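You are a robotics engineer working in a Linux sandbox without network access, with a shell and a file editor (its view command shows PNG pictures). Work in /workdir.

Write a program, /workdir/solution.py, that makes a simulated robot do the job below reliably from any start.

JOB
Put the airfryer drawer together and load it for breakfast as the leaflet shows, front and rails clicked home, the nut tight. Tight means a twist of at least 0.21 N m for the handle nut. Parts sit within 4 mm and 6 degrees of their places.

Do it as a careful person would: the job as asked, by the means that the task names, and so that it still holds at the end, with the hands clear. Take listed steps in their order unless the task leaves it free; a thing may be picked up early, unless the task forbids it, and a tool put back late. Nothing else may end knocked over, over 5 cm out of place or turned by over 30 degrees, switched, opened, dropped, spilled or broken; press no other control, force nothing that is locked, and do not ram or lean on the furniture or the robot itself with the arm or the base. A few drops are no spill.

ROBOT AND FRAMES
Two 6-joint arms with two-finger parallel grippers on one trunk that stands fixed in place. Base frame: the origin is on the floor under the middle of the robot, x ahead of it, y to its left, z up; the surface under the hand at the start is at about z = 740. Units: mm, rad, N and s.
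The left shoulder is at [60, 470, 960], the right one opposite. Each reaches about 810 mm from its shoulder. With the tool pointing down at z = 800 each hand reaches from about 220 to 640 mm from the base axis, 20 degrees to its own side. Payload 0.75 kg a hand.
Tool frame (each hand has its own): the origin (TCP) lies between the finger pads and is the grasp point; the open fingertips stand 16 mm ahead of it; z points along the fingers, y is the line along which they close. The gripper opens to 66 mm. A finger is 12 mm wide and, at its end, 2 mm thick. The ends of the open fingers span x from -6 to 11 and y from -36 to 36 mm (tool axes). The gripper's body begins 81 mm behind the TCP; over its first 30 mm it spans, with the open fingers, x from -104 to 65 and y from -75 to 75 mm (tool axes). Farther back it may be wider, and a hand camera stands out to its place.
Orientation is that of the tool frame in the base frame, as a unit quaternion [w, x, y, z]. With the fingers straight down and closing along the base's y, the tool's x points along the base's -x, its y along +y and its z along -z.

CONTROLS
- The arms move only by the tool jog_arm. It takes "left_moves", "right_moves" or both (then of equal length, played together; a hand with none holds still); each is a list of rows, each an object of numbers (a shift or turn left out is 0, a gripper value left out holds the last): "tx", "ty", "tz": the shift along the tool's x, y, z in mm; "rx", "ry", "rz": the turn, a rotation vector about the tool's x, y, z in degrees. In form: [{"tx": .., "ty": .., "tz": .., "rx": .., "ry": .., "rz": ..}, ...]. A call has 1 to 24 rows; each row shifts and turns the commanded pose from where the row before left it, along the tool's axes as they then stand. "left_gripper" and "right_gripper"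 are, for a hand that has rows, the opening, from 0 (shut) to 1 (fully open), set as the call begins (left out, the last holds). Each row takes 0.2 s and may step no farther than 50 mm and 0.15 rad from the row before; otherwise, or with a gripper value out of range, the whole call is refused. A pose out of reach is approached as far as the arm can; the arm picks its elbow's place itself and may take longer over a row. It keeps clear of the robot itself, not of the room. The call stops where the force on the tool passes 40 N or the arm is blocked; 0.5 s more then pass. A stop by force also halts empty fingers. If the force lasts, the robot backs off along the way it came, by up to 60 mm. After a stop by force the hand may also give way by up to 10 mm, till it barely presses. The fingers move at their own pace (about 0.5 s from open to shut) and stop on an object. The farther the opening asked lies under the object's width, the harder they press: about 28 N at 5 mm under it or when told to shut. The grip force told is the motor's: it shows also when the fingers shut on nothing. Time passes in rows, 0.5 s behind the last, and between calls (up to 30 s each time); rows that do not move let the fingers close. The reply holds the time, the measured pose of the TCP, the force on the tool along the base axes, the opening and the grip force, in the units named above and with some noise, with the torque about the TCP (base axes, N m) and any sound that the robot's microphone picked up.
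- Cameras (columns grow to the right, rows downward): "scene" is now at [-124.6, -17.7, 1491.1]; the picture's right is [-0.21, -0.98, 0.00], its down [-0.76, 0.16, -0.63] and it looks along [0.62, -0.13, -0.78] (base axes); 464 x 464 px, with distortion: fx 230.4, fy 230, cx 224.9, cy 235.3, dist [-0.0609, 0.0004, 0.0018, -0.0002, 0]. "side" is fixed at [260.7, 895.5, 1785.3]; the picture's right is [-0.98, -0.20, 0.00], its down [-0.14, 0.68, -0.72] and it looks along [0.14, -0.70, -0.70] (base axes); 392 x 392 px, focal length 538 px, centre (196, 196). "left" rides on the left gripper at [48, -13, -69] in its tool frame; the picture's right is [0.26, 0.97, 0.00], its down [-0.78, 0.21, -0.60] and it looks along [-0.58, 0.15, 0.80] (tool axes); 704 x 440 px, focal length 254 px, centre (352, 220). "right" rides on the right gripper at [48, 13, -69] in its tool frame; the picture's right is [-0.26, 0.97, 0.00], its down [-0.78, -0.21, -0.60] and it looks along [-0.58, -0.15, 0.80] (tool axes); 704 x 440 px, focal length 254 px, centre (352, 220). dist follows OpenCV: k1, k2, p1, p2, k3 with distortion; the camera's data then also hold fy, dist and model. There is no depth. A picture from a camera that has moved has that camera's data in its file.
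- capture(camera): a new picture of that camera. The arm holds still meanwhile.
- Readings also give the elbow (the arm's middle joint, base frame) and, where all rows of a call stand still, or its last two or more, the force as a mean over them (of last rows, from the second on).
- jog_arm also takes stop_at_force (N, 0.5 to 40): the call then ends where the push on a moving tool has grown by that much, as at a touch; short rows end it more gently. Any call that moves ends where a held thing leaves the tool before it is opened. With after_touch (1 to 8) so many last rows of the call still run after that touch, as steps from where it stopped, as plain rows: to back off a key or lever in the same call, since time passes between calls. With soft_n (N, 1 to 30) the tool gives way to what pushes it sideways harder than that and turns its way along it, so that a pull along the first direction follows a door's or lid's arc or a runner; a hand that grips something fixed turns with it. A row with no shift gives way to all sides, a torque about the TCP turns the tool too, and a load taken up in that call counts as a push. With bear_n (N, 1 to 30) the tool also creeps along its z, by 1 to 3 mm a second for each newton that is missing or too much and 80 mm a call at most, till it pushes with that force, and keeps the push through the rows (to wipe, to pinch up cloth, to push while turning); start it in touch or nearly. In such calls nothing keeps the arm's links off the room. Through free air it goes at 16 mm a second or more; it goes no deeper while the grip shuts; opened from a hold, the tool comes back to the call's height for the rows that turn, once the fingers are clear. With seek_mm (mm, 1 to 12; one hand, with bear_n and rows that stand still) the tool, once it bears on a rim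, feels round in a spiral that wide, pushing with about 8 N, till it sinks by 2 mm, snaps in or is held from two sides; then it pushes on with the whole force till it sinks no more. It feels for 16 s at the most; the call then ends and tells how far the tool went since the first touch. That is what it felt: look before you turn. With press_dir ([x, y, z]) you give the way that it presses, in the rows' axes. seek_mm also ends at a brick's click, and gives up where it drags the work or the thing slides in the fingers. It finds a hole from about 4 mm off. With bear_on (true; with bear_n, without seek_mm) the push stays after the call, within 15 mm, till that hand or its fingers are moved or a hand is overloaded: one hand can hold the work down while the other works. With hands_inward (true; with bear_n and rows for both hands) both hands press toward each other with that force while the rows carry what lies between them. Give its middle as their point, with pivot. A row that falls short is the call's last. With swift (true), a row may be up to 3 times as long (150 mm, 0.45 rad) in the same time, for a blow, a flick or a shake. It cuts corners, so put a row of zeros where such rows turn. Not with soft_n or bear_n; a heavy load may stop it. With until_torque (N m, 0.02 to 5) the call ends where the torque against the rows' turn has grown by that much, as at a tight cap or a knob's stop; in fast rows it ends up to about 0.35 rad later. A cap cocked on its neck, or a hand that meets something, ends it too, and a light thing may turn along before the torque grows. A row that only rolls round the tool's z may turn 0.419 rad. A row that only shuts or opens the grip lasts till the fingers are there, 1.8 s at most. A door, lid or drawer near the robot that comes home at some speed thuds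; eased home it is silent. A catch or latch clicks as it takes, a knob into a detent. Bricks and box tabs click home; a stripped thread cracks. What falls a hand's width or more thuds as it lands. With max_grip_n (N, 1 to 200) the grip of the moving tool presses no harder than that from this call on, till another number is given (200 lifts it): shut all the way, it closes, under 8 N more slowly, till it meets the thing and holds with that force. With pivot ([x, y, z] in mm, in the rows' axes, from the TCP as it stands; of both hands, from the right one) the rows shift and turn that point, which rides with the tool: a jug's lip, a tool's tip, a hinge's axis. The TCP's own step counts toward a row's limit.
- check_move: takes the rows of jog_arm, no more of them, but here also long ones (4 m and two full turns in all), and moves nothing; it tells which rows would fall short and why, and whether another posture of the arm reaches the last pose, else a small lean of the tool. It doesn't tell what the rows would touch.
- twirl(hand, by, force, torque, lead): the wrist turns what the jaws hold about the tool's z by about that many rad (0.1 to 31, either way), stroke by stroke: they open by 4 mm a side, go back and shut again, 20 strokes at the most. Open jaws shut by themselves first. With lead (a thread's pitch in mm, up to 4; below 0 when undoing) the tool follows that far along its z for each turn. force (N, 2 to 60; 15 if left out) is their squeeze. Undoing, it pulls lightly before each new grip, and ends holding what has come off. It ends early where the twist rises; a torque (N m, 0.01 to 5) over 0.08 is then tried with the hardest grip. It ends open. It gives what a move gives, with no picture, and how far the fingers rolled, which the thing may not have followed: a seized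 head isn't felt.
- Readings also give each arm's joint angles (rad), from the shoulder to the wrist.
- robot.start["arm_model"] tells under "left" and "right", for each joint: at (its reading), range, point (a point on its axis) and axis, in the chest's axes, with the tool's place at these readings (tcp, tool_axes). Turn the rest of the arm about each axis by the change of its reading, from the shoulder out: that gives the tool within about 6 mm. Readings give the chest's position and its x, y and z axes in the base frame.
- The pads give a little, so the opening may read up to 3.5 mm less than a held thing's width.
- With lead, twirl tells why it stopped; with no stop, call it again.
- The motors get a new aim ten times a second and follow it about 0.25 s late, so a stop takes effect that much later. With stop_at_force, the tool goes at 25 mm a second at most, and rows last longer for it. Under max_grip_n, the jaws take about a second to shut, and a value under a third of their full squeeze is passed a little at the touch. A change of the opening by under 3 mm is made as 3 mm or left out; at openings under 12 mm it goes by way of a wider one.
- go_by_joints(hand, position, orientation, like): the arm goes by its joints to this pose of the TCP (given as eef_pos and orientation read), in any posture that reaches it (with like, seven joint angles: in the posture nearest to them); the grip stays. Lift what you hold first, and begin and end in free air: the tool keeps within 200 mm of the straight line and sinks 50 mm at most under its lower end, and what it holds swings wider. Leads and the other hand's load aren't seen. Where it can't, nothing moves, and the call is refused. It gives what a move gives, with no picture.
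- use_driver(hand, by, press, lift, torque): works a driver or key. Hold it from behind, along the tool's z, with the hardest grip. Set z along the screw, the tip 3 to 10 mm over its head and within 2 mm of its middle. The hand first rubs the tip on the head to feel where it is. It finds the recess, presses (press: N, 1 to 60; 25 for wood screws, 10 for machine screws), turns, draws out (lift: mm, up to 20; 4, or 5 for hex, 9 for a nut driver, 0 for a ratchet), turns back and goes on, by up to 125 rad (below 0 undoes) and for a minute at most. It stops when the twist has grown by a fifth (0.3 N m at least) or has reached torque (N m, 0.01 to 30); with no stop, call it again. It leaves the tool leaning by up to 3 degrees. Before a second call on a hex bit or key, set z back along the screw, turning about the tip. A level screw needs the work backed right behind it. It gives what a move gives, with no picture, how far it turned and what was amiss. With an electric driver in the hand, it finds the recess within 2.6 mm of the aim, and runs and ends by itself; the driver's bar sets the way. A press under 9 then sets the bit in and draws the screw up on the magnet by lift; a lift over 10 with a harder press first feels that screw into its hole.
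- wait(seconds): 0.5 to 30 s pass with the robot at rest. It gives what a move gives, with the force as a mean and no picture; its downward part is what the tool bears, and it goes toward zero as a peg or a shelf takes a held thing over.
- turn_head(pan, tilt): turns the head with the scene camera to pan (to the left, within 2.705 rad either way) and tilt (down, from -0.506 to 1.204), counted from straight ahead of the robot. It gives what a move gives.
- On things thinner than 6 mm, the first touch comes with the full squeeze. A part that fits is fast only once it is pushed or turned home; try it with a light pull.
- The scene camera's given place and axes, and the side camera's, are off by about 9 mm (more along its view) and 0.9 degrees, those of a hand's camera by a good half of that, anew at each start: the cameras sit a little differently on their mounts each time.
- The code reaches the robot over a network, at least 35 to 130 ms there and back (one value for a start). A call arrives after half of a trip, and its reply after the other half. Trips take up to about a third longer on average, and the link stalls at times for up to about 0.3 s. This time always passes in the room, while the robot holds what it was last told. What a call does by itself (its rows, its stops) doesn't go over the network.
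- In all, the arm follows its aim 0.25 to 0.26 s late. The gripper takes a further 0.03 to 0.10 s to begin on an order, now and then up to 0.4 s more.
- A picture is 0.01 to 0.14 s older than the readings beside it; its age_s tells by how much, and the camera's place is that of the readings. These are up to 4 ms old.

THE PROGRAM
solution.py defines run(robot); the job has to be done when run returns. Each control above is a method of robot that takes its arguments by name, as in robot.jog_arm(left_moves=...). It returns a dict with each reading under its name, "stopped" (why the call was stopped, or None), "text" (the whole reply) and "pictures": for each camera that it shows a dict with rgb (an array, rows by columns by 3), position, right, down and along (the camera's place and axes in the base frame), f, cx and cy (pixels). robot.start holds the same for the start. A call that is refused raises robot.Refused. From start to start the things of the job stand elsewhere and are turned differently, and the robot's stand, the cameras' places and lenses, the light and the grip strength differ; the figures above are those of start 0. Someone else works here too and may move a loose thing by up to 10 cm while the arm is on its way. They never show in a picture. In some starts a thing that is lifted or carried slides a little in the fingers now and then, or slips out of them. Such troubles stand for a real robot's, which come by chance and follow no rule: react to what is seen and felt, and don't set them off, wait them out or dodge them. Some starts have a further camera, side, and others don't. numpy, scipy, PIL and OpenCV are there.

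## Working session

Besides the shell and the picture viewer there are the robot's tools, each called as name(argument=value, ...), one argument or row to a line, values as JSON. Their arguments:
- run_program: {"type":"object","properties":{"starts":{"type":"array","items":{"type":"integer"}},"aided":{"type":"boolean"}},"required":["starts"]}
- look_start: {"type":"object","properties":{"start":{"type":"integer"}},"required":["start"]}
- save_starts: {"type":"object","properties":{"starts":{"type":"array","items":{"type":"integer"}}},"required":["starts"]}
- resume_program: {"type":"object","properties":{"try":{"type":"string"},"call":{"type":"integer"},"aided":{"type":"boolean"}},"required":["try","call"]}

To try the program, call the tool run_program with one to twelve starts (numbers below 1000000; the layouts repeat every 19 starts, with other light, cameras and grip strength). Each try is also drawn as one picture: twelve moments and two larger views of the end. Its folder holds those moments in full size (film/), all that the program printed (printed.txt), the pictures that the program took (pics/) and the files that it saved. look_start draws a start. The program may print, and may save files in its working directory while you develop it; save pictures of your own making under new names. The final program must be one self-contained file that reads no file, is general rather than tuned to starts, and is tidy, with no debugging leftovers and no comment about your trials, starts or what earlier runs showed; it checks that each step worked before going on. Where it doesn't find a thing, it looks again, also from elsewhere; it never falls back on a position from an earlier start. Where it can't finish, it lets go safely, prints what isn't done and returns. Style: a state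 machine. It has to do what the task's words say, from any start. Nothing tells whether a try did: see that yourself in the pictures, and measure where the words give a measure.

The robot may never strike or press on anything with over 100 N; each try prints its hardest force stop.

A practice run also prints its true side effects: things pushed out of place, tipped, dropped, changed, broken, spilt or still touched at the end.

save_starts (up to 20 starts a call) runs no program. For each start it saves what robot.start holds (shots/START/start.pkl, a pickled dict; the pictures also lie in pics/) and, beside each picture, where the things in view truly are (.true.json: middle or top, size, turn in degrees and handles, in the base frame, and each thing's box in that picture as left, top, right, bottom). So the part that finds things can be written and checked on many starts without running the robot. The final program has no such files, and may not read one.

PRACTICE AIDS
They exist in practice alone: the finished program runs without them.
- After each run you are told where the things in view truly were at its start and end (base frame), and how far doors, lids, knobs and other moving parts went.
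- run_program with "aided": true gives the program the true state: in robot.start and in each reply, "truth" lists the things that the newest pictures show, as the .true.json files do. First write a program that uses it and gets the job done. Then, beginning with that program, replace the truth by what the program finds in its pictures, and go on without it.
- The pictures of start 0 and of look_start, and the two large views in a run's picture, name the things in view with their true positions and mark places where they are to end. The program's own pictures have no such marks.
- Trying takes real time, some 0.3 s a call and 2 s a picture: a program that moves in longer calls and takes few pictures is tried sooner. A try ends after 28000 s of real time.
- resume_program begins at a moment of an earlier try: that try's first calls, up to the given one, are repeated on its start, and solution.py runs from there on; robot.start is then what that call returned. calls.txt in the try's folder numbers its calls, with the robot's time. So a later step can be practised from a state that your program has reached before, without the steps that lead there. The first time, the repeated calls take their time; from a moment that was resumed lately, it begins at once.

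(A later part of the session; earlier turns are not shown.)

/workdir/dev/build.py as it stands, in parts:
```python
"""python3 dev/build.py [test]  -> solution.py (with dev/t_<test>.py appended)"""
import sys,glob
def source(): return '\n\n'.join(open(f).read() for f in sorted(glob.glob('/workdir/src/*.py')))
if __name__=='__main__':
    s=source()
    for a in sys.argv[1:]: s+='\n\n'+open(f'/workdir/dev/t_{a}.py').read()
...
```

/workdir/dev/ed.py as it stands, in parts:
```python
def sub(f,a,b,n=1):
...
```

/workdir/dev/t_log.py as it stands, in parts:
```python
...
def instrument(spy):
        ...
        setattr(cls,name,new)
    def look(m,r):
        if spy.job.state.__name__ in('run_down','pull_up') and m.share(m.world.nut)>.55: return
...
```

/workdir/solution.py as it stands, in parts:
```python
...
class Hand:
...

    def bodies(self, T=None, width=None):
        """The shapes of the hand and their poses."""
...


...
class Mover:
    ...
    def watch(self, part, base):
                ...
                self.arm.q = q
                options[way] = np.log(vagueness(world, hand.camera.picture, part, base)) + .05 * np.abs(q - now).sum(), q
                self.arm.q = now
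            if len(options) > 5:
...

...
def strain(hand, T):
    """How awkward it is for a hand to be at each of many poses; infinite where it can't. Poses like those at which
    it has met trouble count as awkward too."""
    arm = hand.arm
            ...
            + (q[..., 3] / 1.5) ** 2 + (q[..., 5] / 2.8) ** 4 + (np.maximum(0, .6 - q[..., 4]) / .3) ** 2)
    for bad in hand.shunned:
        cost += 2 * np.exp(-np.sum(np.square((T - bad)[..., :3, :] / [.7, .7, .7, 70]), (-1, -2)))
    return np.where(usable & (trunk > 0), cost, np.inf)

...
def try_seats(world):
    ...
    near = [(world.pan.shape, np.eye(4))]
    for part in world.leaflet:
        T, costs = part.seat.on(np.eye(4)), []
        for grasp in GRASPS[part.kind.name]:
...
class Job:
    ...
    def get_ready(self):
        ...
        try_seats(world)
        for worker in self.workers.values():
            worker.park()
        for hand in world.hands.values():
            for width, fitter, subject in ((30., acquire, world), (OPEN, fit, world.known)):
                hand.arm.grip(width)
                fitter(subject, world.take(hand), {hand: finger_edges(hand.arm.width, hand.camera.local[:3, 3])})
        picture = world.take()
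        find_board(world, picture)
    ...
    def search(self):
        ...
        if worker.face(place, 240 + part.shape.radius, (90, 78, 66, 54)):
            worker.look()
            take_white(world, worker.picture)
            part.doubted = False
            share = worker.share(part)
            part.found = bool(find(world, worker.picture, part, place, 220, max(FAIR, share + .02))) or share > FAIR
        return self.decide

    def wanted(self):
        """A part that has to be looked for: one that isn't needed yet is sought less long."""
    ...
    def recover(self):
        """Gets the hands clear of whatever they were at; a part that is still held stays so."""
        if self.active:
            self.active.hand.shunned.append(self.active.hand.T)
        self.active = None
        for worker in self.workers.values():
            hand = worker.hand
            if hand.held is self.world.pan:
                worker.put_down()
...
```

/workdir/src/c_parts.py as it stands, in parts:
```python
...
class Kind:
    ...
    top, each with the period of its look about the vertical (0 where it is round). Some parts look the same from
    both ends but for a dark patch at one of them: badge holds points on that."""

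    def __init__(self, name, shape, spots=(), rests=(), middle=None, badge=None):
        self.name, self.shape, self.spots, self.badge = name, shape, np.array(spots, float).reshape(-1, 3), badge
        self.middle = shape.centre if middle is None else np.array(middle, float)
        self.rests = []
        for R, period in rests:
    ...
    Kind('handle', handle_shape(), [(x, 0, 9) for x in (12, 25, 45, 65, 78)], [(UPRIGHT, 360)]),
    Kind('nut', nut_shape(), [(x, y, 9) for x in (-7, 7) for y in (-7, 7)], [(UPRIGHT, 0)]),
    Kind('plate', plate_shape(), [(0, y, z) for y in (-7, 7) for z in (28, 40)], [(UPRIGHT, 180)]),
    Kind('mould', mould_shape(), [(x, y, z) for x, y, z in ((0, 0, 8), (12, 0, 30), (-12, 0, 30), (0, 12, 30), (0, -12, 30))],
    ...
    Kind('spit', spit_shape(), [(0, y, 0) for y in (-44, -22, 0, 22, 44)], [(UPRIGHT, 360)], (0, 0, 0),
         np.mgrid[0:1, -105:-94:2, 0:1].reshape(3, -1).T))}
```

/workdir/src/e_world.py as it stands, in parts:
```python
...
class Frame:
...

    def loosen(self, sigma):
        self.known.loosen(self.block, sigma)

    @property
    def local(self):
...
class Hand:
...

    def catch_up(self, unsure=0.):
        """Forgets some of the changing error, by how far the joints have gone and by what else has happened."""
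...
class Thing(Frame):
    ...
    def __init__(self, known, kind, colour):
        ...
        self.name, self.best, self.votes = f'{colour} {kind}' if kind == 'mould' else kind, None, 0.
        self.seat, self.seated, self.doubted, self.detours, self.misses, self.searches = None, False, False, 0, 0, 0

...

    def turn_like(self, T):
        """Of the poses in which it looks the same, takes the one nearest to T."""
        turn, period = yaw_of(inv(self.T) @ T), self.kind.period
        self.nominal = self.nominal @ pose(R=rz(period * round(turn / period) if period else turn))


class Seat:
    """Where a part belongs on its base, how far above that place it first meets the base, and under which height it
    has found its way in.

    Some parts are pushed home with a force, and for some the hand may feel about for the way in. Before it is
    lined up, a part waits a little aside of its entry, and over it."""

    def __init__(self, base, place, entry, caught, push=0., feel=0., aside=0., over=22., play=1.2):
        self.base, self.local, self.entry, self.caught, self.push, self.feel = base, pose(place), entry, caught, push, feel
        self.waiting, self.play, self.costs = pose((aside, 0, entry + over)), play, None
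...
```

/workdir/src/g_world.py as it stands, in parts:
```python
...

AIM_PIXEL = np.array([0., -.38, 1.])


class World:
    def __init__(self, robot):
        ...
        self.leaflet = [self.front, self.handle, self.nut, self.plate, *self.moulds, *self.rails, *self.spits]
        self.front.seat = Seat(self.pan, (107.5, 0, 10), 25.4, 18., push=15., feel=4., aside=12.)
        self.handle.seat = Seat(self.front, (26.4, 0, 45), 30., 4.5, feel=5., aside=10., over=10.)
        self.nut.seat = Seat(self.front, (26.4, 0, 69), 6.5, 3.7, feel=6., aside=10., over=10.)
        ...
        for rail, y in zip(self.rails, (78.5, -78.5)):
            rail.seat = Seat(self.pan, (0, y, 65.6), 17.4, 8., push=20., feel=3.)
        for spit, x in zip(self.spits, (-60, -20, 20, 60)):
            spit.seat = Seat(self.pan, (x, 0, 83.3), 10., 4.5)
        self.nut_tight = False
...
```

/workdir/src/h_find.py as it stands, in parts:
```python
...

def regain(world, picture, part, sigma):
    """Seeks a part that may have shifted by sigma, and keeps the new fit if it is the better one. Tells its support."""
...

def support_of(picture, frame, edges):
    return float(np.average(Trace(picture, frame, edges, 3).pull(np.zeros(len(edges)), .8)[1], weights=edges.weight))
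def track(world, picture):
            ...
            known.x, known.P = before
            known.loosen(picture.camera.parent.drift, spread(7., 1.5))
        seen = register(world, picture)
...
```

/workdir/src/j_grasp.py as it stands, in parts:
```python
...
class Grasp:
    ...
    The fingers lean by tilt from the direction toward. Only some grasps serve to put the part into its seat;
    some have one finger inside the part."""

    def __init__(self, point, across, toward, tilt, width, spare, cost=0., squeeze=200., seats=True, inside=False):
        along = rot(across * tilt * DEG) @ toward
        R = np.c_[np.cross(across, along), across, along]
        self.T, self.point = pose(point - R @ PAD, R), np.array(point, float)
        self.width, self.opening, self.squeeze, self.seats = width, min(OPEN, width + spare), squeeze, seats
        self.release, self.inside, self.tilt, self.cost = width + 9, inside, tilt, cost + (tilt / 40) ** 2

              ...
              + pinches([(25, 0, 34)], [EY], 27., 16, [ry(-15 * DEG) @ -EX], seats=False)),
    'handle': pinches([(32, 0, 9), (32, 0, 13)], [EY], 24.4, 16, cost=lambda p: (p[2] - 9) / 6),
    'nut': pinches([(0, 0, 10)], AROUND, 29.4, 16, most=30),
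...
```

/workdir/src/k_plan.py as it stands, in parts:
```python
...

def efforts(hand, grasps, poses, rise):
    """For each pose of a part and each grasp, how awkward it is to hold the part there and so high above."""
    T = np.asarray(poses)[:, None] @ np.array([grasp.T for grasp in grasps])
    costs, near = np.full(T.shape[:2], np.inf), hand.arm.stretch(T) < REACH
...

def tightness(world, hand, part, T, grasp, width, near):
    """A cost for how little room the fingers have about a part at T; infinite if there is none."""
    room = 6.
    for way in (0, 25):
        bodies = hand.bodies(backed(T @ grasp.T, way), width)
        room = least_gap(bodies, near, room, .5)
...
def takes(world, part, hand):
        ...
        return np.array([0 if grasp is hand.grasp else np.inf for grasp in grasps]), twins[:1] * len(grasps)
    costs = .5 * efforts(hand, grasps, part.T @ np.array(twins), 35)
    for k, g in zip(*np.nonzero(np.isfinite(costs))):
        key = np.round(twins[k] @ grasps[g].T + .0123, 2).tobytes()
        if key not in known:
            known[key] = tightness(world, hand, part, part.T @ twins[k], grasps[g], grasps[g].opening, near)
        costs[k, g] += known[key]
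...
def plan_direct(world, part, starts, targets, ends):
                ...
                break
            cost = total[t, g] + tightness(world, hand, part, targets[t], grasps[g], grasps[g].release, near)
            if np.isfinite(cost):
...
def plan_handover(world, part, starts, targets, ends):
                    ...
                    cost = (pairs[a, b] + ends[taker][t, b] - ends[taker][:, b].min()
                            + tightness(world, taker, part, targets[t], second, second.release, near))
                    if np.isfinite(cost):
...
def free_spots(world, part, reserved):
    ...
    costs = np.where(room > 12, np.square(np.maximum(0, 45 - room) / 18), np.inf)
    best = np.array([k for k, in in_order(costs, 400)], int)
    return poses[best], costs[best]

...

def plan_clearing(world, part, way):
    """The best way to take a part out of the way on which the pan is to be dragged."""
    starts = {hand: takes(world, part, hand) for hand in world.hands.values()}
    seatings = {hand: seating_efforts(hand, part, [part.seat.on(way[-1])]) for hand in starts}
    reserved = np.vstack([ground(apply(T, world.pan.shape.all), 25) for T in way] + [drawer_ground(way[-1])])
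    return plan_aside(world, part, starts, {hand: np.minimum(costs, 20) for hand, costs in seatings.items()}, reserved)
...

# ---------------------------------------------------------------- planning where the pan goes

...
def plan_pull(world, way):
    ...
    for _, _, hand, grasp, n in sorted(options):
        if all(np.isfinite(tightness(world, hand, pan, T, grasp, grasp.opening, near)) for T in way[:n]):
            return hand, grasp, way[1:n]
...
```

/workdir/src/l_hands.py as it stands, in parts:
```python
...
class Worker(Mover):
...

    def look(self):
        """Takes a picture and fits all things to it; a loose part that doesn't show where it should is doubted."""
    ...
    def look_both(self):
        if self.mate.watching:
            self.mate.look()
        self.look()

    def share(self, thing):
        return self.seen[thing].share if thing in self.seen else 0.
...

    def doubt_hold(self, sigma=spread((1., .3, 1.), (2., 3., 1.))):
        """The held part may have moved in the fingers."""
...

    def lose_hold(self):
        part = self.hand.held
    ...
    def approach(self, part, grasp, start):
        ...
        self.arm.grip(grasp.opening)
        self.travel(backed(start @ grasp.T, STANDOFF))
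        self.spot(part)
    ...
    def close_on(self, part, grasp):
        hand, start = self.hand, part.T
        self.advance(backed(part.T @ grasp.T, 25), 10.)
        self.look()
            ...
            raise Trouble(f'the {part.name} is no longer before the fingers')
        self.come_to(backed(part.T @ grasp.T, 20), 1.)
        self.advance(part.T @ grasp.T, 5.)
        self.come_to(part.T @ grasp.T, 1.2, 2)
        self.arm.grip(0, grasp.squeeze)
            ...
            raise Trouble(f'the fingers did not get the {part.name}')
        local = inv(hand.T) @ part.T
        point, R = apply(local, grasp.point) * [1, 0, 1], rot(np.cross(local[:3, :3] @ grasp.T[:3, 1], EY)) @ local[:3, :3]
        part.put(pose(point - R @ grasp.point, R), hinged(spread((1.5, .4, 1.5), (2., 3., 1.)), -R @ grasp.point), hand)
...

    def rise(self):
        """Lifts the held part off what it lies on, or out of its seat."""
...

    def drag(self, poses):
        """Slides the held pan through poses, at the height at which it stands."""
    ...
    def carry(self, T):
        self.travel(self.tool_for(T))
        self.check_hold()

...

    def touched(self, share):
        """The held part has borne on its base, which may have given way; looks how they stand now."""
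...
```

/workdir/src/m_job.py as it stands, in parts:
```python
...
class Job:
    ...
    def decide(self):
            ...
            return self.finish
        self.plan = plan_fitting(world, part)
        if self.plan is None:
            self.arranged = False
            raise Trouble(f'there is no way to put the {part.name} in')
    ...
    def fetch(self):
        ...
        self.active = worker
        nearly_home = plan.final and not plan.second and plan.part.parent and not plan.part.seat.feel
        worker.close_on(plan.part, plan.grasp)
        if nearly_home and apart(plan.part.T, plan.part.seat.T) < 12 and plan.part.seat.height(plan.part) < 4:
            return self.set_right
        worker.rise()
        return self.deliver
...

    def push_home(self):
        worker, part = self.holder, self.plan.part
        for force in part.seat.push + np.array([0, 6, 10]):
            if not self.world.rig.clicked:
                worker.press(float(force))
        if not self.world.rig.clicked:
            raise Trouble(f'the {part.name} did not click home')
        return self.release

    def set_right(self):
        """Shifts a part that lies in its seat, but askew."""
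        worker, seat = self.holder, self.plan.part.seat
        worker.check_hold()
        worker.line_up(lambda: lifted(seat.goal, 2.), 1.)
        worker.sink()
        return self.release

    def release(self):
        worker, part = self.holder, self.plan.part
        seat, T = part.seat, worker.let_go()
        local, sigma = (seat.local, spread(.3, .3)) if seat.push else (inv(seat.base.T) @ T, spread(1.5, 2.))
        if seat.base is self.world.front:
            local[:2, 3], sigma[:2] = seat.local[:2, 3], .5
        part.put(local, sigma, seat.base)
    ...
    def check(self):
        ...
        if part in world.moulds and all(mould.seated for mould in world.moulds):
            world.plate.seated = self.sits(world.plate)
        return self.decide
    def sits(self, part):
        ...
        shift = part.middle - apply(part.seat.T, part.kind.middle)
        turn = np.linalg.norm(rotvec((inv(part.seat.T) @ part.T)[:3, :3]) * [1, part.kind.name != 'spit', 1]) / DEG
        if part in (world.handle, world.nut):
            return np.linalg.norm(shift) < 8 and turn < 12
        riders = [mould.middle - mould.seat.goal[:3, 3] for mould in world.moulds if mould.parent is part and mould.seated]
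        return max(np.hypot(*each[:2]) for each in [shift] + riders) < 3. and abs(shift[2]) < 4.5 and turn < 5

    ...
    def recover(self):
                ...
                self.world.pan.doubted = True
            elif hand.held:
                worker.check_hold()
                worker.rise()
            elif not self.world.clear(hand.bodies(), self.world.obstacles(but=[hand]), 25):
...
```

```bash
cd /workdir/dev; cat ed.py; sed -n 1,104p ../src/a_geom.py | grep -n "^def \|^import\|^from"; cat > e1.py <<'E'
from ed import *
# round parts
sub('c_','''    def __init__(self, name, shape, spots=(), rests=(), middle=None, badge=None):''','''    def __init__(self, name, shape, spots=(), rests=(), middle=None, badge=None, axis=None):''')
sub('c_','''        self.middle = shape.centre if middle is None else np.array(middle, float)
''','''        self.middle, self.axis = shape.centre if middle is None else np.array(middle, float), axis
''')
sub('c_','''badge holds points on that."""''','''badge holds points on that. Round parts have an axis."""''')
sub('c_','''for x in (-7, 7) for y in (-7, 7)], [(UPRIGHT, 0)]),''','''for x in (-7, 7) for y in (-7, 7)], [(UPRIGHT, 0)], axis=UP),''')
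sub('c_','''                  [(UPRIGHT, 0)]),
    Kind('rail\'''','''                  [(UPRIGHT, 0)], axis=UP),
    Kind('rail\'''')
sub('c_','''np.mgrid[0:1, -105:-94:2, 0:1].reshape(3, -1).T))}''','''np.mgrid[0:1, -105:-94:2, 0:1].reshape(3, -1).T, EY))}''')
between('e_','''    def turn_like(self, T):''','''class Seat:''','''    def turn_like(self, T):
        """Of the poses in which it looks the same, takes the one nearest to T."""
        step, axis, period = inv(self.T) @ T, self.kind.axis, self.kind.period
        if axis is None:
            turn = rz(period * round(yaw_of(step) / period))
        else:
            turn = rot(axis * (rotvec(step[:3, :3]) @ axis))
        self.nominal = self.nominal @ pose(R=turn)


''')
sub('e_','''self.seat, self.seated, self.doubted, self.detours, self.misses, self.searches = None, False, False, 0, 0, 0''',
'''self.seat, self.seated, self.doubted, self.came_from = None, False, False, None
        self.detours = self.misses = self.searches = self.shifts = 0''')
sub('e_','''aside=0., over=22., play=1.2):
        self.base, self.local, self.entry, self.caught, self.push, self.feel = base, pose(place), entry, caught, push, feel''',
'''aside=0., over=22., play=1.2, turn=0.):
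        self.base, self.local = base, pose(place, rz(turn * DEG))
        self.entry, self.caught, self.push, self.feel = entry, caught, push, feel''')
sub('e_','''    def catch_up(self, unsure=0.):''','''    def loosen(self, sigma):
        self.known.loosen(self.drift, sigma)

    def catch_up(self, unsure=0.):''')
sub('g_','''30., 4.5, feel=5., aside=10., over=10.)''','''30., 4.5, feel=5., aside=10., over=10., turn=HANDLE_LEAD)''')
sub('g_','''AIM_PIXEL = np.array([0., -.38, 1.])''','''AIM_PIXEL = np.array([0., -.38, 1.])
HANDLE_LEAD = 3.5  # degrees: the nut takes the handle along by about as much when it comes down on it''')
sub('g_','''push=15.''','''push=16.''')
sub('g_','''push=20.''','''push=18.''')
sub('g_','''(x, 0, 83.3)''','''(x, -.5, 83.3)''')
# regain for a whole group
between('h_','''def regain(''','''def support_of(''','''def regain(world, picture, root, sigma, enough=1.):
    """Seeks a part or a hand that may have shifted by sigma, with all that rides on it, unless it has enough support.
    Keeps the new fit if that is the better one, and tells the support."""
    def in_view():
        edges = {thing: world.in_view(picture, thing) for thing in world.things if thing is root or thing.rides_on(root)}
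        return {thing: e for thing, e in edges.items() if e.weight.sum() > 6}

    def mean(support):
        return sum(support[thing] * e.weight.sum() for thing, e in edges.items()) / max(1, sum(e.weight.sum() for e in edges.values()))

    known, edges = world.known, in_view()
    before, old = (known.x.copy(), known.P.copy()), mean({thing: support_of(picture, thing, e) for thing, e in edges.items()})
    if not edges or old > enough:
        return old
    root.loosen(sigma)
    acquire(world, picture, edges)
    edges = in_view()
    new = mean(fit(known, picture, edges, doubt=1.5)) if edges else 0.
    if new < old + .06:
        known.x, known.P = before
    return max(old, new)


''')
sub('h_','''known.loosen(picture.camera.parent.drift, spread(7., 1.5))''','''picture.camera.parent.loosen(spread(7., 1.5))''')
# hands
between('l_','''    def look(self):''','''    def share(self, thing):''','''    def look(self, thorough=False):
        """Takes a picture and fits all things to it; a loose part that doesn't show where it should is doubted.
        A thorough look first tries whether the pan, or the other hand's load, fits better a little way off."""
        world = self.world
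        self.picture = world.take(self.hand)
        self.seen = track(world, self.picture)
        if thorough:
            regain(world, self.picture, self.mate.hand, spread(6., 1.), .72)
            regain(world, self.picture, world.pan, spread((6., 6., 1.), (.2, .2, 2.)), .7)
            self.seen = track(world, self.picture)
        for thing, sighting in self.seen.items():
            if thing.parent is None and thing is not world.board and sighting.amount > 20:
                thing.doubted = sighting.share < (FAIR if thing.doubted else .3)

    def look_both(self):
        if self.mate.watching:
            self.mate.look(thorough=True)
        self.look(thorough=True)

''')
between('l_','''    def doubt_hold(''','''    def lose_hold(''','''    def check_hold(self, doubt=1.):
        """Makes sure that the part is still in the fingers, and sees how it sits there."""
        hand, part = self.hand, self.hand.held
        lever, before = part.local[:3, 3] - PAD, self.share(part)
        part.loosen(hinged(doubt * spread((1., .3, 1.), (2., 3., 1.)), lever))
        hand.catch_up(.15)
        self.look()
        share = self.share(part)
        if share < max(.62, before - .05):
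            share = regain(self.world, self.picture, part, hinged(spread((4., .4, 7.), (4., 10., 2.)), lever))
        if not self.pinches(hand.grasp) or share < .3:
            self.lose_hold()
            raise Trouble(f'the {part.name} has left the fingers')
        part.turn_like(hand.T @ inv(hand.grasp.T))

''')
sub('l_','''        self.travel(self.tool_for(T))
        self.check_hold()''','''        self.travel(self.tool_for(T))
        self.check_hold(.4)''')
sub('l_','''                self.mate.look()
            self.check_hold()
            off =''','''                self.mate.look()
            self.check_hold(.15)
            off =''')
sub('l_','''self.travel(backed(start @ grasp.T, STANDOFF))''','''self.travel(backed(start @ grasp.take, STANDOFF))''')
sub('l_','''        hand, start = self.hand, part.T
        self.advance(backed(part.T @ grasp.T, 25), 10.)''','''        hand = self.hand
        self.advance(backed(part.T @ grasp.take, 25), 10.)''')
sub('l_','''        self.come_to(backed(part.T @ grasp.T, 20), 1.)
        self.advance(part.T @ grasp.T, 5.)
        self.come_to(part.T @ grasp.T, 1.2, 2)''','''        self.come_to(backed(part.T @ grasp.take, 20), 1.)
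        self.advance(part.T @ grasp.take, 5.)
        self.come_to(part.T @ grasp.take, 1.2, 2)''')
sub('l_','''        local = inv(hand.T) @ part.T
''','''        if part.parent is None:
            part.came_from = at_rest(self.world, part)
        local = inv(hand.T) @ part.T
''')
sub('l_','''    def touched(self, share):''','''    def slope(self):
        """By how many degrees the held part's end along its x is lower than it should be."""
        part = self.hand.held
        return rotvec((inv(part.seat.T) @ part.T)[:3, :3])[1] / DEG

    def edge_over(self):
        """Slides a rail that has one end up on a lug of the pan toward its low end."""
        seat, bias = self.hand.held.seat, self.arm.bias.copy()
        along, way = (inv(seat.T) @ self.hand.held.T)[0, 3], np.sign(self.slope())
        for shift in (1.5, 3., 4.5):
            self.lower(seat.T @ pose((along + way * shift, 0, -1)))
            self.arm.bias = bias.copy()
        self.touched(.5)

    def holds_fast(self):
        """Pulls lightly at the held part, and tells whether the pan comes along. If so, it sets them down again."""
        world, part, start, bias = self.world, self.hand.held, self.hand.T, self.arm.bias.copy()
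        self.mate.watch(part, world.pan)
        self.look_both()
        self.glide(lifted(start, 15), 4.)
        self.arm.bias = bias.copy()
        watcher = self.mate if self.mate.watching else self
        regain(world, world.take(watcher.hand), world.pan, spread((3., 3., 7.), (2.5, 2.5, 1.)))
        fast = part.seat.height(part) < 5.5
        if fast:
            self.glide(start, 4.)
            self.arm.bias = bias
        world.pan.put(at_rest(world, world.pan), resting_doubt(world, world.pan, world.pan.T))
        self.look_both()
        return fast

    def touched(self, share):''')
# grasps
sub('j_','''        self.T, self.point = pose(point - R @ PAD, R), np.array(point, float)
''','''        self.T, self.point = pose(point - R @ PAD, R), np.array(point, float)
        self.take = pose(self.point) @ pose(R=rx(askew * DEG)) @ pose(-self.point) @ self.T
''')
sub('j_','''seats=True, inside=False):
        along''','''seats=True, inside=False, askew=0.):
        along''')
sub('j_','''some have one finger inside the part."""''','''some have one finger inside the part. Some take the part askew about its x, and it turns straight as they shut."""''')
sub('j_','''inside, tilt, cost + (tilt / 40) ** 2''','''inside, tilt, cost + (tilt / 40) ** 2 + abs(askew) / 15''')
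sub('j_','''    'handle': pinches([(32, 0, 9), (32, 0, 13)], [EY], 24.4, 16, cost=lambda p: (p[2] - 9) / 6),''',
'''    'handle': [grasp for askew in (0, -18, 18) for grasp in
               pinches([(32, 0, 9), (32, 0, 13)], [EY], 24.4, 16, cost=lambda p: (p[2] - 9) / 6, askew=askew)],''')
# planning
sub('k_','''def efforts(hand, grasps, poses, rise):
    """For each pose of a part and each grasp, how awkward it is to hold the part there and so high above."""
    T = np.asarray(poses)[:, None] @ np.array([grasp.T for grasp in grasps])''','''def efforts(hand, grasps, poses, rise, taking=False):
    """For each pose of a part and each grasp, how awkward it is to hold or take the part there, and so high above."""
    T = np.asarray(poses)[:, None] @ np.array([grasp.take if taking else grasp.T for grasp in grasps])''')
sub('k_','''def tightness(world, hand, part, T, grasp, width, near):
    """A cost for how little room the fingers have about a part at T; infinite if there is none."""
    room = 6.
    for way in (0, 25):
        bodies = hand.bodies(backed(T @ grasp.T, way), width)''','''def tightness(world, hand, part, T, grasp, near, taking=False):
    """A cost for how little room the fingers have to take or leave a part at T; infinite if there is none."""
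    room, tool, width = (6., T @ grasp.take, grasp.opening) if taking else (6., T @ grasp.T, grasp.release)
    for way in (0, 25):
        bodies = hand.bodies(backed(tool, way), width)''')
sub('k_','''np.array(twins), 35)''','''np.array(twins), 35, taking=True)''')
sub('k_','''np.round(twins[k] @ grasps[g].T + .0123''','''np.round(twins[k] @ grasps[g].take + .0123''')
sub('k_','''grasps[g], grasps[g].opening, near)''','''grasps[g], near, taking=True)''')
sub('k_','''grasps[g], grasps[g].release, near)''','''grasps[g], near)''')
sub('k_','''second, second.release, near)''','''second, near)''')
sub('k_','''grasp, grasp.opening, near))''','''grasp, near, taking=True))''')
sub('k_','''    best = np.array([k for k, in in_order(costs, 400)], int)
    return poses[best], costs[best]''','''    if part.carried and part.came_from is not None:
        poses, costs = np.vstack([poses, [part.came_from]]), np.r_[costs, 8.]
    best = np.array([k for k, in in_order(costs, 400)], int)
    return poses[best], costs[best]''')
sub('k_','''def plan_clearing(world, part, way):
    """The best way to take a part out of the way on which the pan is to be dragged."""''','''def plan_clearing(world, part, way, wanted=()):
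    """The best way to take a part out of the way on which the pan is to be dragged, and off other ground that is wanted."""''')
sub('k_','''+ [drawer_ground(way[-1])])''','''+ [drawer_ground(way[-1]), *wanted])''')
sub('k_','''# ---------------------------------------------------------------- planning where the pan goes''','''def plan_making_room(world, part):
    """The best way to take away the nearest loose part without which there would be a way for this one."""
    others = [other for other in world.parts if other.found and other.parent is None and other.detours < 4
              and other not in (part, world.pan, *world.spits)]
    plan, hidden = None, []
    for other in sorted(others, key=lambda other: np.linalg.norm(other.middle - part.middle)):
        hidden.append(other)
        other.found = False
        plan = plan_fitting(world, part)
        if plan:
            break
    for other in hidden:
        other.found = True
    return plan and plan_clearing(world, hidden[-1], [world.pan.T], [ground(apply(T, part.shape.all)) for T in (plan.start, plan.target)])


# ---------------------------------------------------------------- planning where the pan goes''')
# job
sub('m_','''        self.plan = plan_fitting(world, part)
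        if self.plan is None:
            self.arranged''','''        self.plan = plan_fitting(world, part) or plan_making_room(world, part)
        if self.plan is None:
            self.arranged''')
sub('m_','''        nearly_home = plan.final and not plan.second and plan.part.parent and not plan.part.seat.feel
        worker.close_on(plan.part, plan.grasp)
        if nearly_home and apart(plan.part.T, plan.part.seat.T) < 12 and plan.part.seat.height(plan.part) < 4:
            return self.set_right
        worker.rise()''','''        part, seat = plan.part, plan.part.seat
        nearly_home = plan.final and not plan.second and part.parent and apart(part.T, seat.T) < 12 and seat.height(part) < 4.5
        worker.close_on(part, plan.grasp)
        self.world.rig.clicked = False
        if nearly_home and (seat.push or not seat.feel):
            return self.push_home if seat.push else self.set_right
        worker.rise()''')
between('m_','''    def push_home(self):''','''    def release(self):''','''    def push_home(self):
        """Presses the part until it clicks. If no click is heard, a light pull tells whether it is fast all the same."""
        world, worker, part = self.world, self.holder, self.plan.part
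        for harder in (0., 3., 5.):
            perched = abs(worker.slope()) > 1 and part.seat.height(part) > 2.4
            if part in world.rails and not world.rig.clicked and (perched or harder):
                worker.edge_over()
            if not world.rig.clicked:
                worker.press(part.seat.push + harder)
        if not world.rig.clicked and not worker.holds_fast():
            raise Trouble(f'the {part.name} did not click home')
        return self.release

    def set_right(self):
        """Shifts a part that lies in its seat, but askew."""
        worker, part = self.holder, self.plan.part
        part.shifts += 1
        worker.check_hold()
        worker.line_up(lambda: lifted(part.seat.goal, 2.), 1.)
        worker.sink()
        return self.release

''')
sub('m_','''        turn = np.linalg.norm(rotvec((inv(part.seat.T) @ part.T)[:3, :3]) * [1, part.kind.name != 'spit', 1]) / DEG
''','''        turn = np.linalg.norm(rotvec((inv(part.seat.T) @ part.T)[:3, :3])) / DEG
''')
sub('m_','''        return max(np.hypot(*each[:2]) for each in [shift] + riders) < 3. and abs(shift[2]) < 4.5 and turn < 5''',
'''        limit = 3.5 if part.seat.push else min(3.8, 2.4 + .5 * part.shifts + .6 * part.seated)
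        return max(np.hypot(*each[:2]) for each in [shift] + riders) < limit and abs(shift[2]) < 4.5 and turn < 5''')
sub('m_','''            world.plate.seated = self.sits(world.plate)''','''            world.plate.seated = False
            world.plate.seated = self.sits(world.plate)''')
sub('m_','''            elif hand.held:
                worker.check_hold()
                worker.rise()''','''            elif hand.held:
                worker.check_hold()
                worker.rise(or_leave=True)''')
between('l_','''    def rise(self):''','''    def drag(self''','''    def rise(self, or_leave=False):
        """Lifts the held part off what it lies on, or out of its seat. If it doesn't come, it may be left there."""
        part, start = self.hand.held, self.hand.T
        over_seat = (inv(part.seat.T) @ part.T)[:3, 3]
        height = max(30., part.seat.entry + 15 - over_seat[2]) if np.linalg.norm(over_seat[:2]) < 30 else 30.
        stopped = self.glide(lifted(start, height), 6.)
        if stopped and or_leave and self.pinches(self.hand.grasp):
            self.feel_down()
            self.arm.grip(self.hand.grasp.release)
            self.lose_hold()
            self.world.pan.doubted = True
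        if stopped:
            raise Trouble(f'the {self.arm.side} hand was stopped in lifting: {stopped}')
        self.check_hold()

''')
E
python3 e1.py; export OMP_NUM_THREADS=1 OPENBLAS_NUM_THREADS=1 PYTHONPATH=.:$PYTHONPATH
sed -i 's/    def look(m,r):/    def look(m,r,*a,**k):/' t_log.py
cat > tmp.py <<'E'
from lib import *
t0=time.time()
job,R=state('040_start203',611);w=job.world;try_seats(w);p=plan_making_room(w,w.plate);print(p and tell_plan(p),time.time()-t0)
job,R=state('040_start200',168);w=job.world;try_seats(w);p=plan_fitting(w,w.handle);print(p and tell_plan(p),time.time()-t0)
R=Replay('040_start202')
for n in [c for c in R.captures() if 155<c<170]+[205,226]:
    w,p=R.at(n);h=p.camera.parent;s=track(w,p);t0=time.time()
    a=regain(w,p,w.other(h),spread(6.,1.),.72);b=regain(w,p,w.pan,spread((6.,6.,1.),(.2,.2,2.)),.7);s2=track(w,p)
    print(n,h.arm.side,[f'{t.name}:{s[t].share:.2f}>{s2[t].share:.2f}' for t in (w.pan,w.front) if t in s and t in s2],round(a,2),round(b,2),rel(w.front.T,w.front.seat.T),round(time.time()-t0,1))
E
python3 tmp.py
```

```text
def sub(f,a,b,n=1):
    f='/workdir/src/'+[x for x in __import__('os').listdir('/workdir/src') if x.startswith(f)][0] if '/' not in f else f
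    s=open(f).read(); assert s.count(a)>=1,(f,a); open(f,'w').write(s.replace(a,b) if n==0 else s.replace(a,b,n))
def between(f,a,b,new):
    f='/workdir/src/'+[x for x in __import__('os').listdir('/workdir/src') if x.startswith(f)][0] if '/' not in f else f
    s=open(f).read(); i=s.index(a); j=s.index(b,i+1) if b else len(s); open(f,'w').write(s[:i]+new+s[j:])
1:import contextlib
2:import heapq
3:import itertools
5:import cv2
6:import numpy as np
7:from scipy.spatial import ConvexHull
8:from scipy.spatial.transform import Rotation
16:def rot(v):
21:def rotvec(R):
30:def rx(a):
35:def ry(a):
40:def rz(a):
45:def pose(p=(0, 0, 0), R=np.eye(3)):
51:def inv(T):
55:def apply(T, points):
59:def nudge(T, d):
64:def between(A, B):
69:def skew(v):
73:def unit(v):
78:def wrap(a, period=2 * np.pi):
82:def yaw_of(T):
86:def square_up(M):
92:def from_quaternion(q):
97:def to_quaternion(R):
103:def blend(A, B, t):
rail cost 4.6 left tilt 0 at [ 0.  0. 11.] to [398.87 179.44] 6.8566694259643555
handle cost 2.5 right tilt 10 at [32.  0.  9.] final 12.204721212387085
158 left ['pan:0.66>0.67', 'front:0.60>0.63'] 0.66 0.71 [-0.43 -0.29 31.62] rot[ 0.06 -0.19  0.2 ] 1.0
159 right ['pan:0.82>0.81', 'front:0.78>0.78'] 0.0 0.81 [ 0.72 -0.95 31.57] rot[ 0.26 -0.18  0.03] 0.2
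163 left ['pan:0.67>0.67', 'front:0.63>0.64'] 0.66 0.7 [-0.56 -0.12 31.8 ] rot[ 0.09  0.   -0.03] 1.0
164 right ['pan:0.82>0.81', 'front:0.78>0.79'] 0.0 0.8 [ 2.45 -0.99 32.62] rot[ 0.48  0.06 -0.47] 0.1
168 left ['pan:0.69>0.68', 'front:0.62>0.63'] 0.67 0.7 [ 1.19 -0.66 33.14] rot[ 0.33 -0.12 -0.1 ] 1.1
169 right ['pan:0.81>0.82', 'front:0.78>0.79'] 0.0 0.81 [ 2.5  -0.92 33.13] rot[ 0.53 -0.15 -0.36] 0.2
205 left ['pan:0.67>0.72', 'front:0.60>0.68'] 0.0 0.68 [-0.11  0.33  0.95] rot[ 0.16 -0.43 -0.53] 0.6
226 left ['pan:0.43>0.82', 'front:0.40>0.58'] 0.74 0.65 [0.09 0.   1.57] rot[-0.13 -0.06 -0.28] 1.2
```

```bash
cd /workdir/dev; export OMP_NUM_THREADS=1 OPENBLAS_NUM_THREADS=1 PYTHONPATH=.:$PYTHONPATH; cat > tmp.py <<'E'
from lib import *
R=Replay('040_start202');ims=[]
for n in (163,226):
    w,p=R.at(n);h=p.camera.parent;s=track(w,p)
    a=regain(w,p,w.other(h),spread(6.,1.),.72);b=regain(w,p,w.pan,spread((6.,6.,1.),(.2,.2,2.)),.7);s2=track(w,p)
    c=p.project(apply(inv(p.camera.T),w.front.middle))
    ims+=[overlay(w,p,2.6,c,(600,480),g=.5,things=[]),overlay(w,p,2.6,c,(600,480),g=.5)]
    print(p.camera.T[:3,3]-w.front.middle)
sheet(ims,2,'/workdir/view/s.png',['']*4)
E
python3 tmp.py
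```

```text
[-256.47  161.8   171.82]
[-36.67 234.98 228.55]
```

View /workdir/view/s.png

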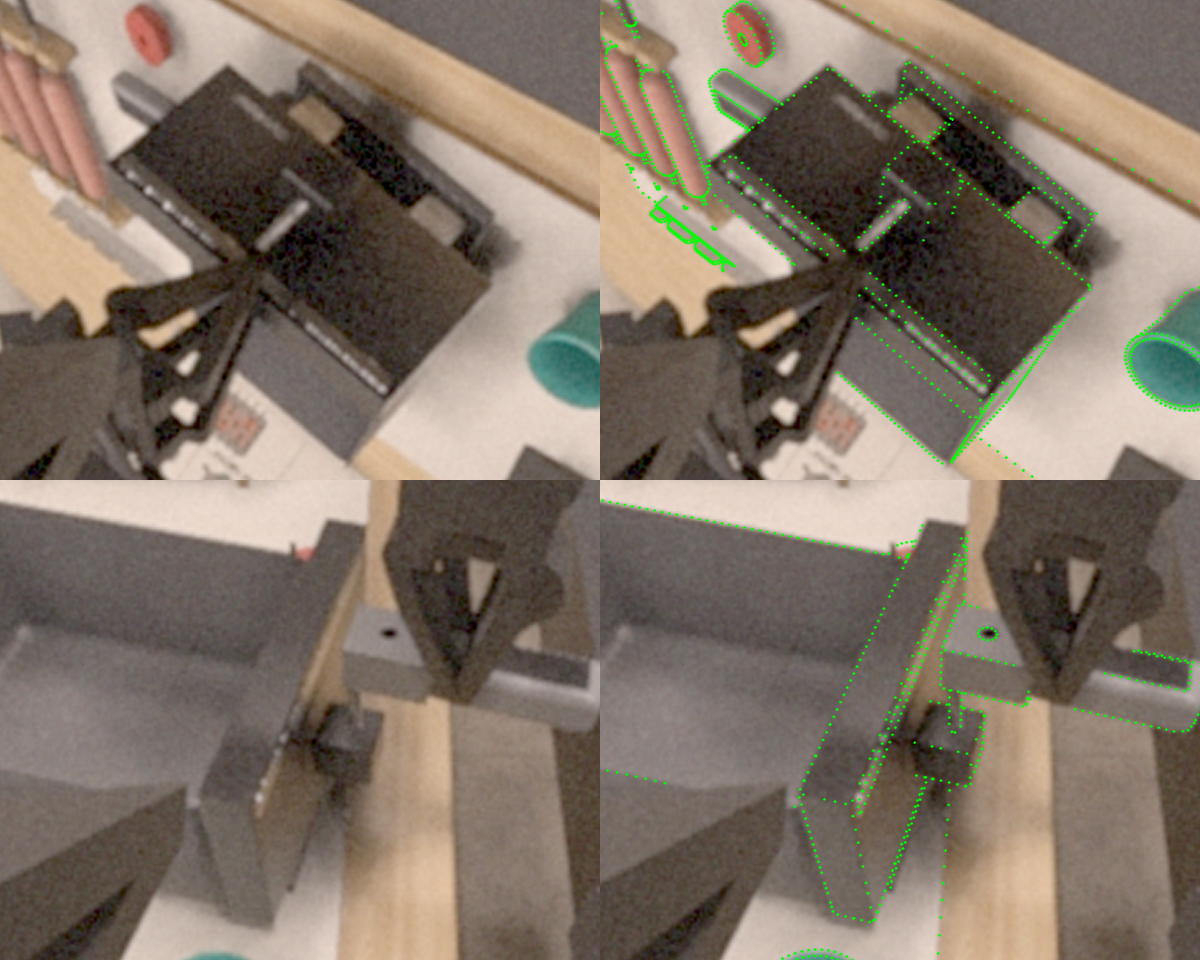

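```bash
cd /workdir/dev; cat > e1.py <<'E'
from ed import *
sub('j_','''    for bad in hand.shunned:
        cost += 2 * np.exp(-np.sum(np.square((T - bad)[..., :3, :] / [.7, .7, .7, 70]), (-1, -2)))
    return np.where(usable & (trunk > 0), cost, np.inf)''','''    return np.where(usable & (trunk > 0), cost + 2 * hand.misgivings(T), np.inf)''')
sub('j_',''' infinite where it can't. Poses like those at which
    it has met trouble count as awkward too."""''',''' infinite where it can't."""''')
sub('e_','''    def bodies(self, T=None, width=None):''','''    def misgivings(self, T):
        """How much each of many poses is like those at which the hand has met trouble."""
        return sum(np.exp(-np.sum(np.square((T - bad)[..., :3, :] / [.7, .7, .7, 70]), (-1, -2))) for bad in self.shunned)

    def bodies(self, T=None, width=None):''')
sub('i_','''                options[way] = np.log(vagueness(world, hand.camera.picture, part, base)) + .05 * np.abs(q - now).sum(), q
''','''                cost = np.log(vagueness(world, hand.camera.picture, part, base)) + .05 * np.abs(q - now).sum()
                options[way] = cost + .5 * hand.misgivings(T), q
''')
sub('m_','''        if self.active:
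            self.active.hand.shunned.append(self.active.hand.T)
        self.active = None
        for worker in self.workers.values():
            hand = worker.hand
''','''        for worker in self.workers.values():
            if worker is self.active or (self.active and worker.watching):
                worker.hand.shunned.append(worker.hand.T)
        self.active = None
        for worker in self.workers.values():
            hand = worker.hand
''')
sub('m_','''            part.found = bool(find(world, worker.picture, part, place, 220, max(FAIR, share + .02))) or share > FAIR
''','''            part.found = bool(find(world, worker.picture, part, place, 220, max(FAIR, share + .02))) or share > FAIR
            if not part.found and part.seat and np.linalg.norm((place - part.seat.T[:3, 3])[:2]) < 100:
                try_poses(world, worker.picture, part, [part.seat.T], doubt=lambda *_: spread(3., 2.), parent=part.seat.base, plain=.3)
''')
sub('m_','''            for part in world.leaflet:
                if part in worker.seen and''','''            for part in (world.plate, *world.moulds, *world.spits):
                if part in worker.seen and''')
sub('m_','''            worker.look()
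            for part in (world.plate''','''            worker.look(thorough=True)
            for part in (world.plate''')
E
python3 e1.py; cd ..; python3 dev/build.py log; python3 -c "import ast;ast.parse(open('solution.py').read())"; cat dev/stop.txt
```

```text
2885 lines
job.troubles>=7 or spy.n>1700
```

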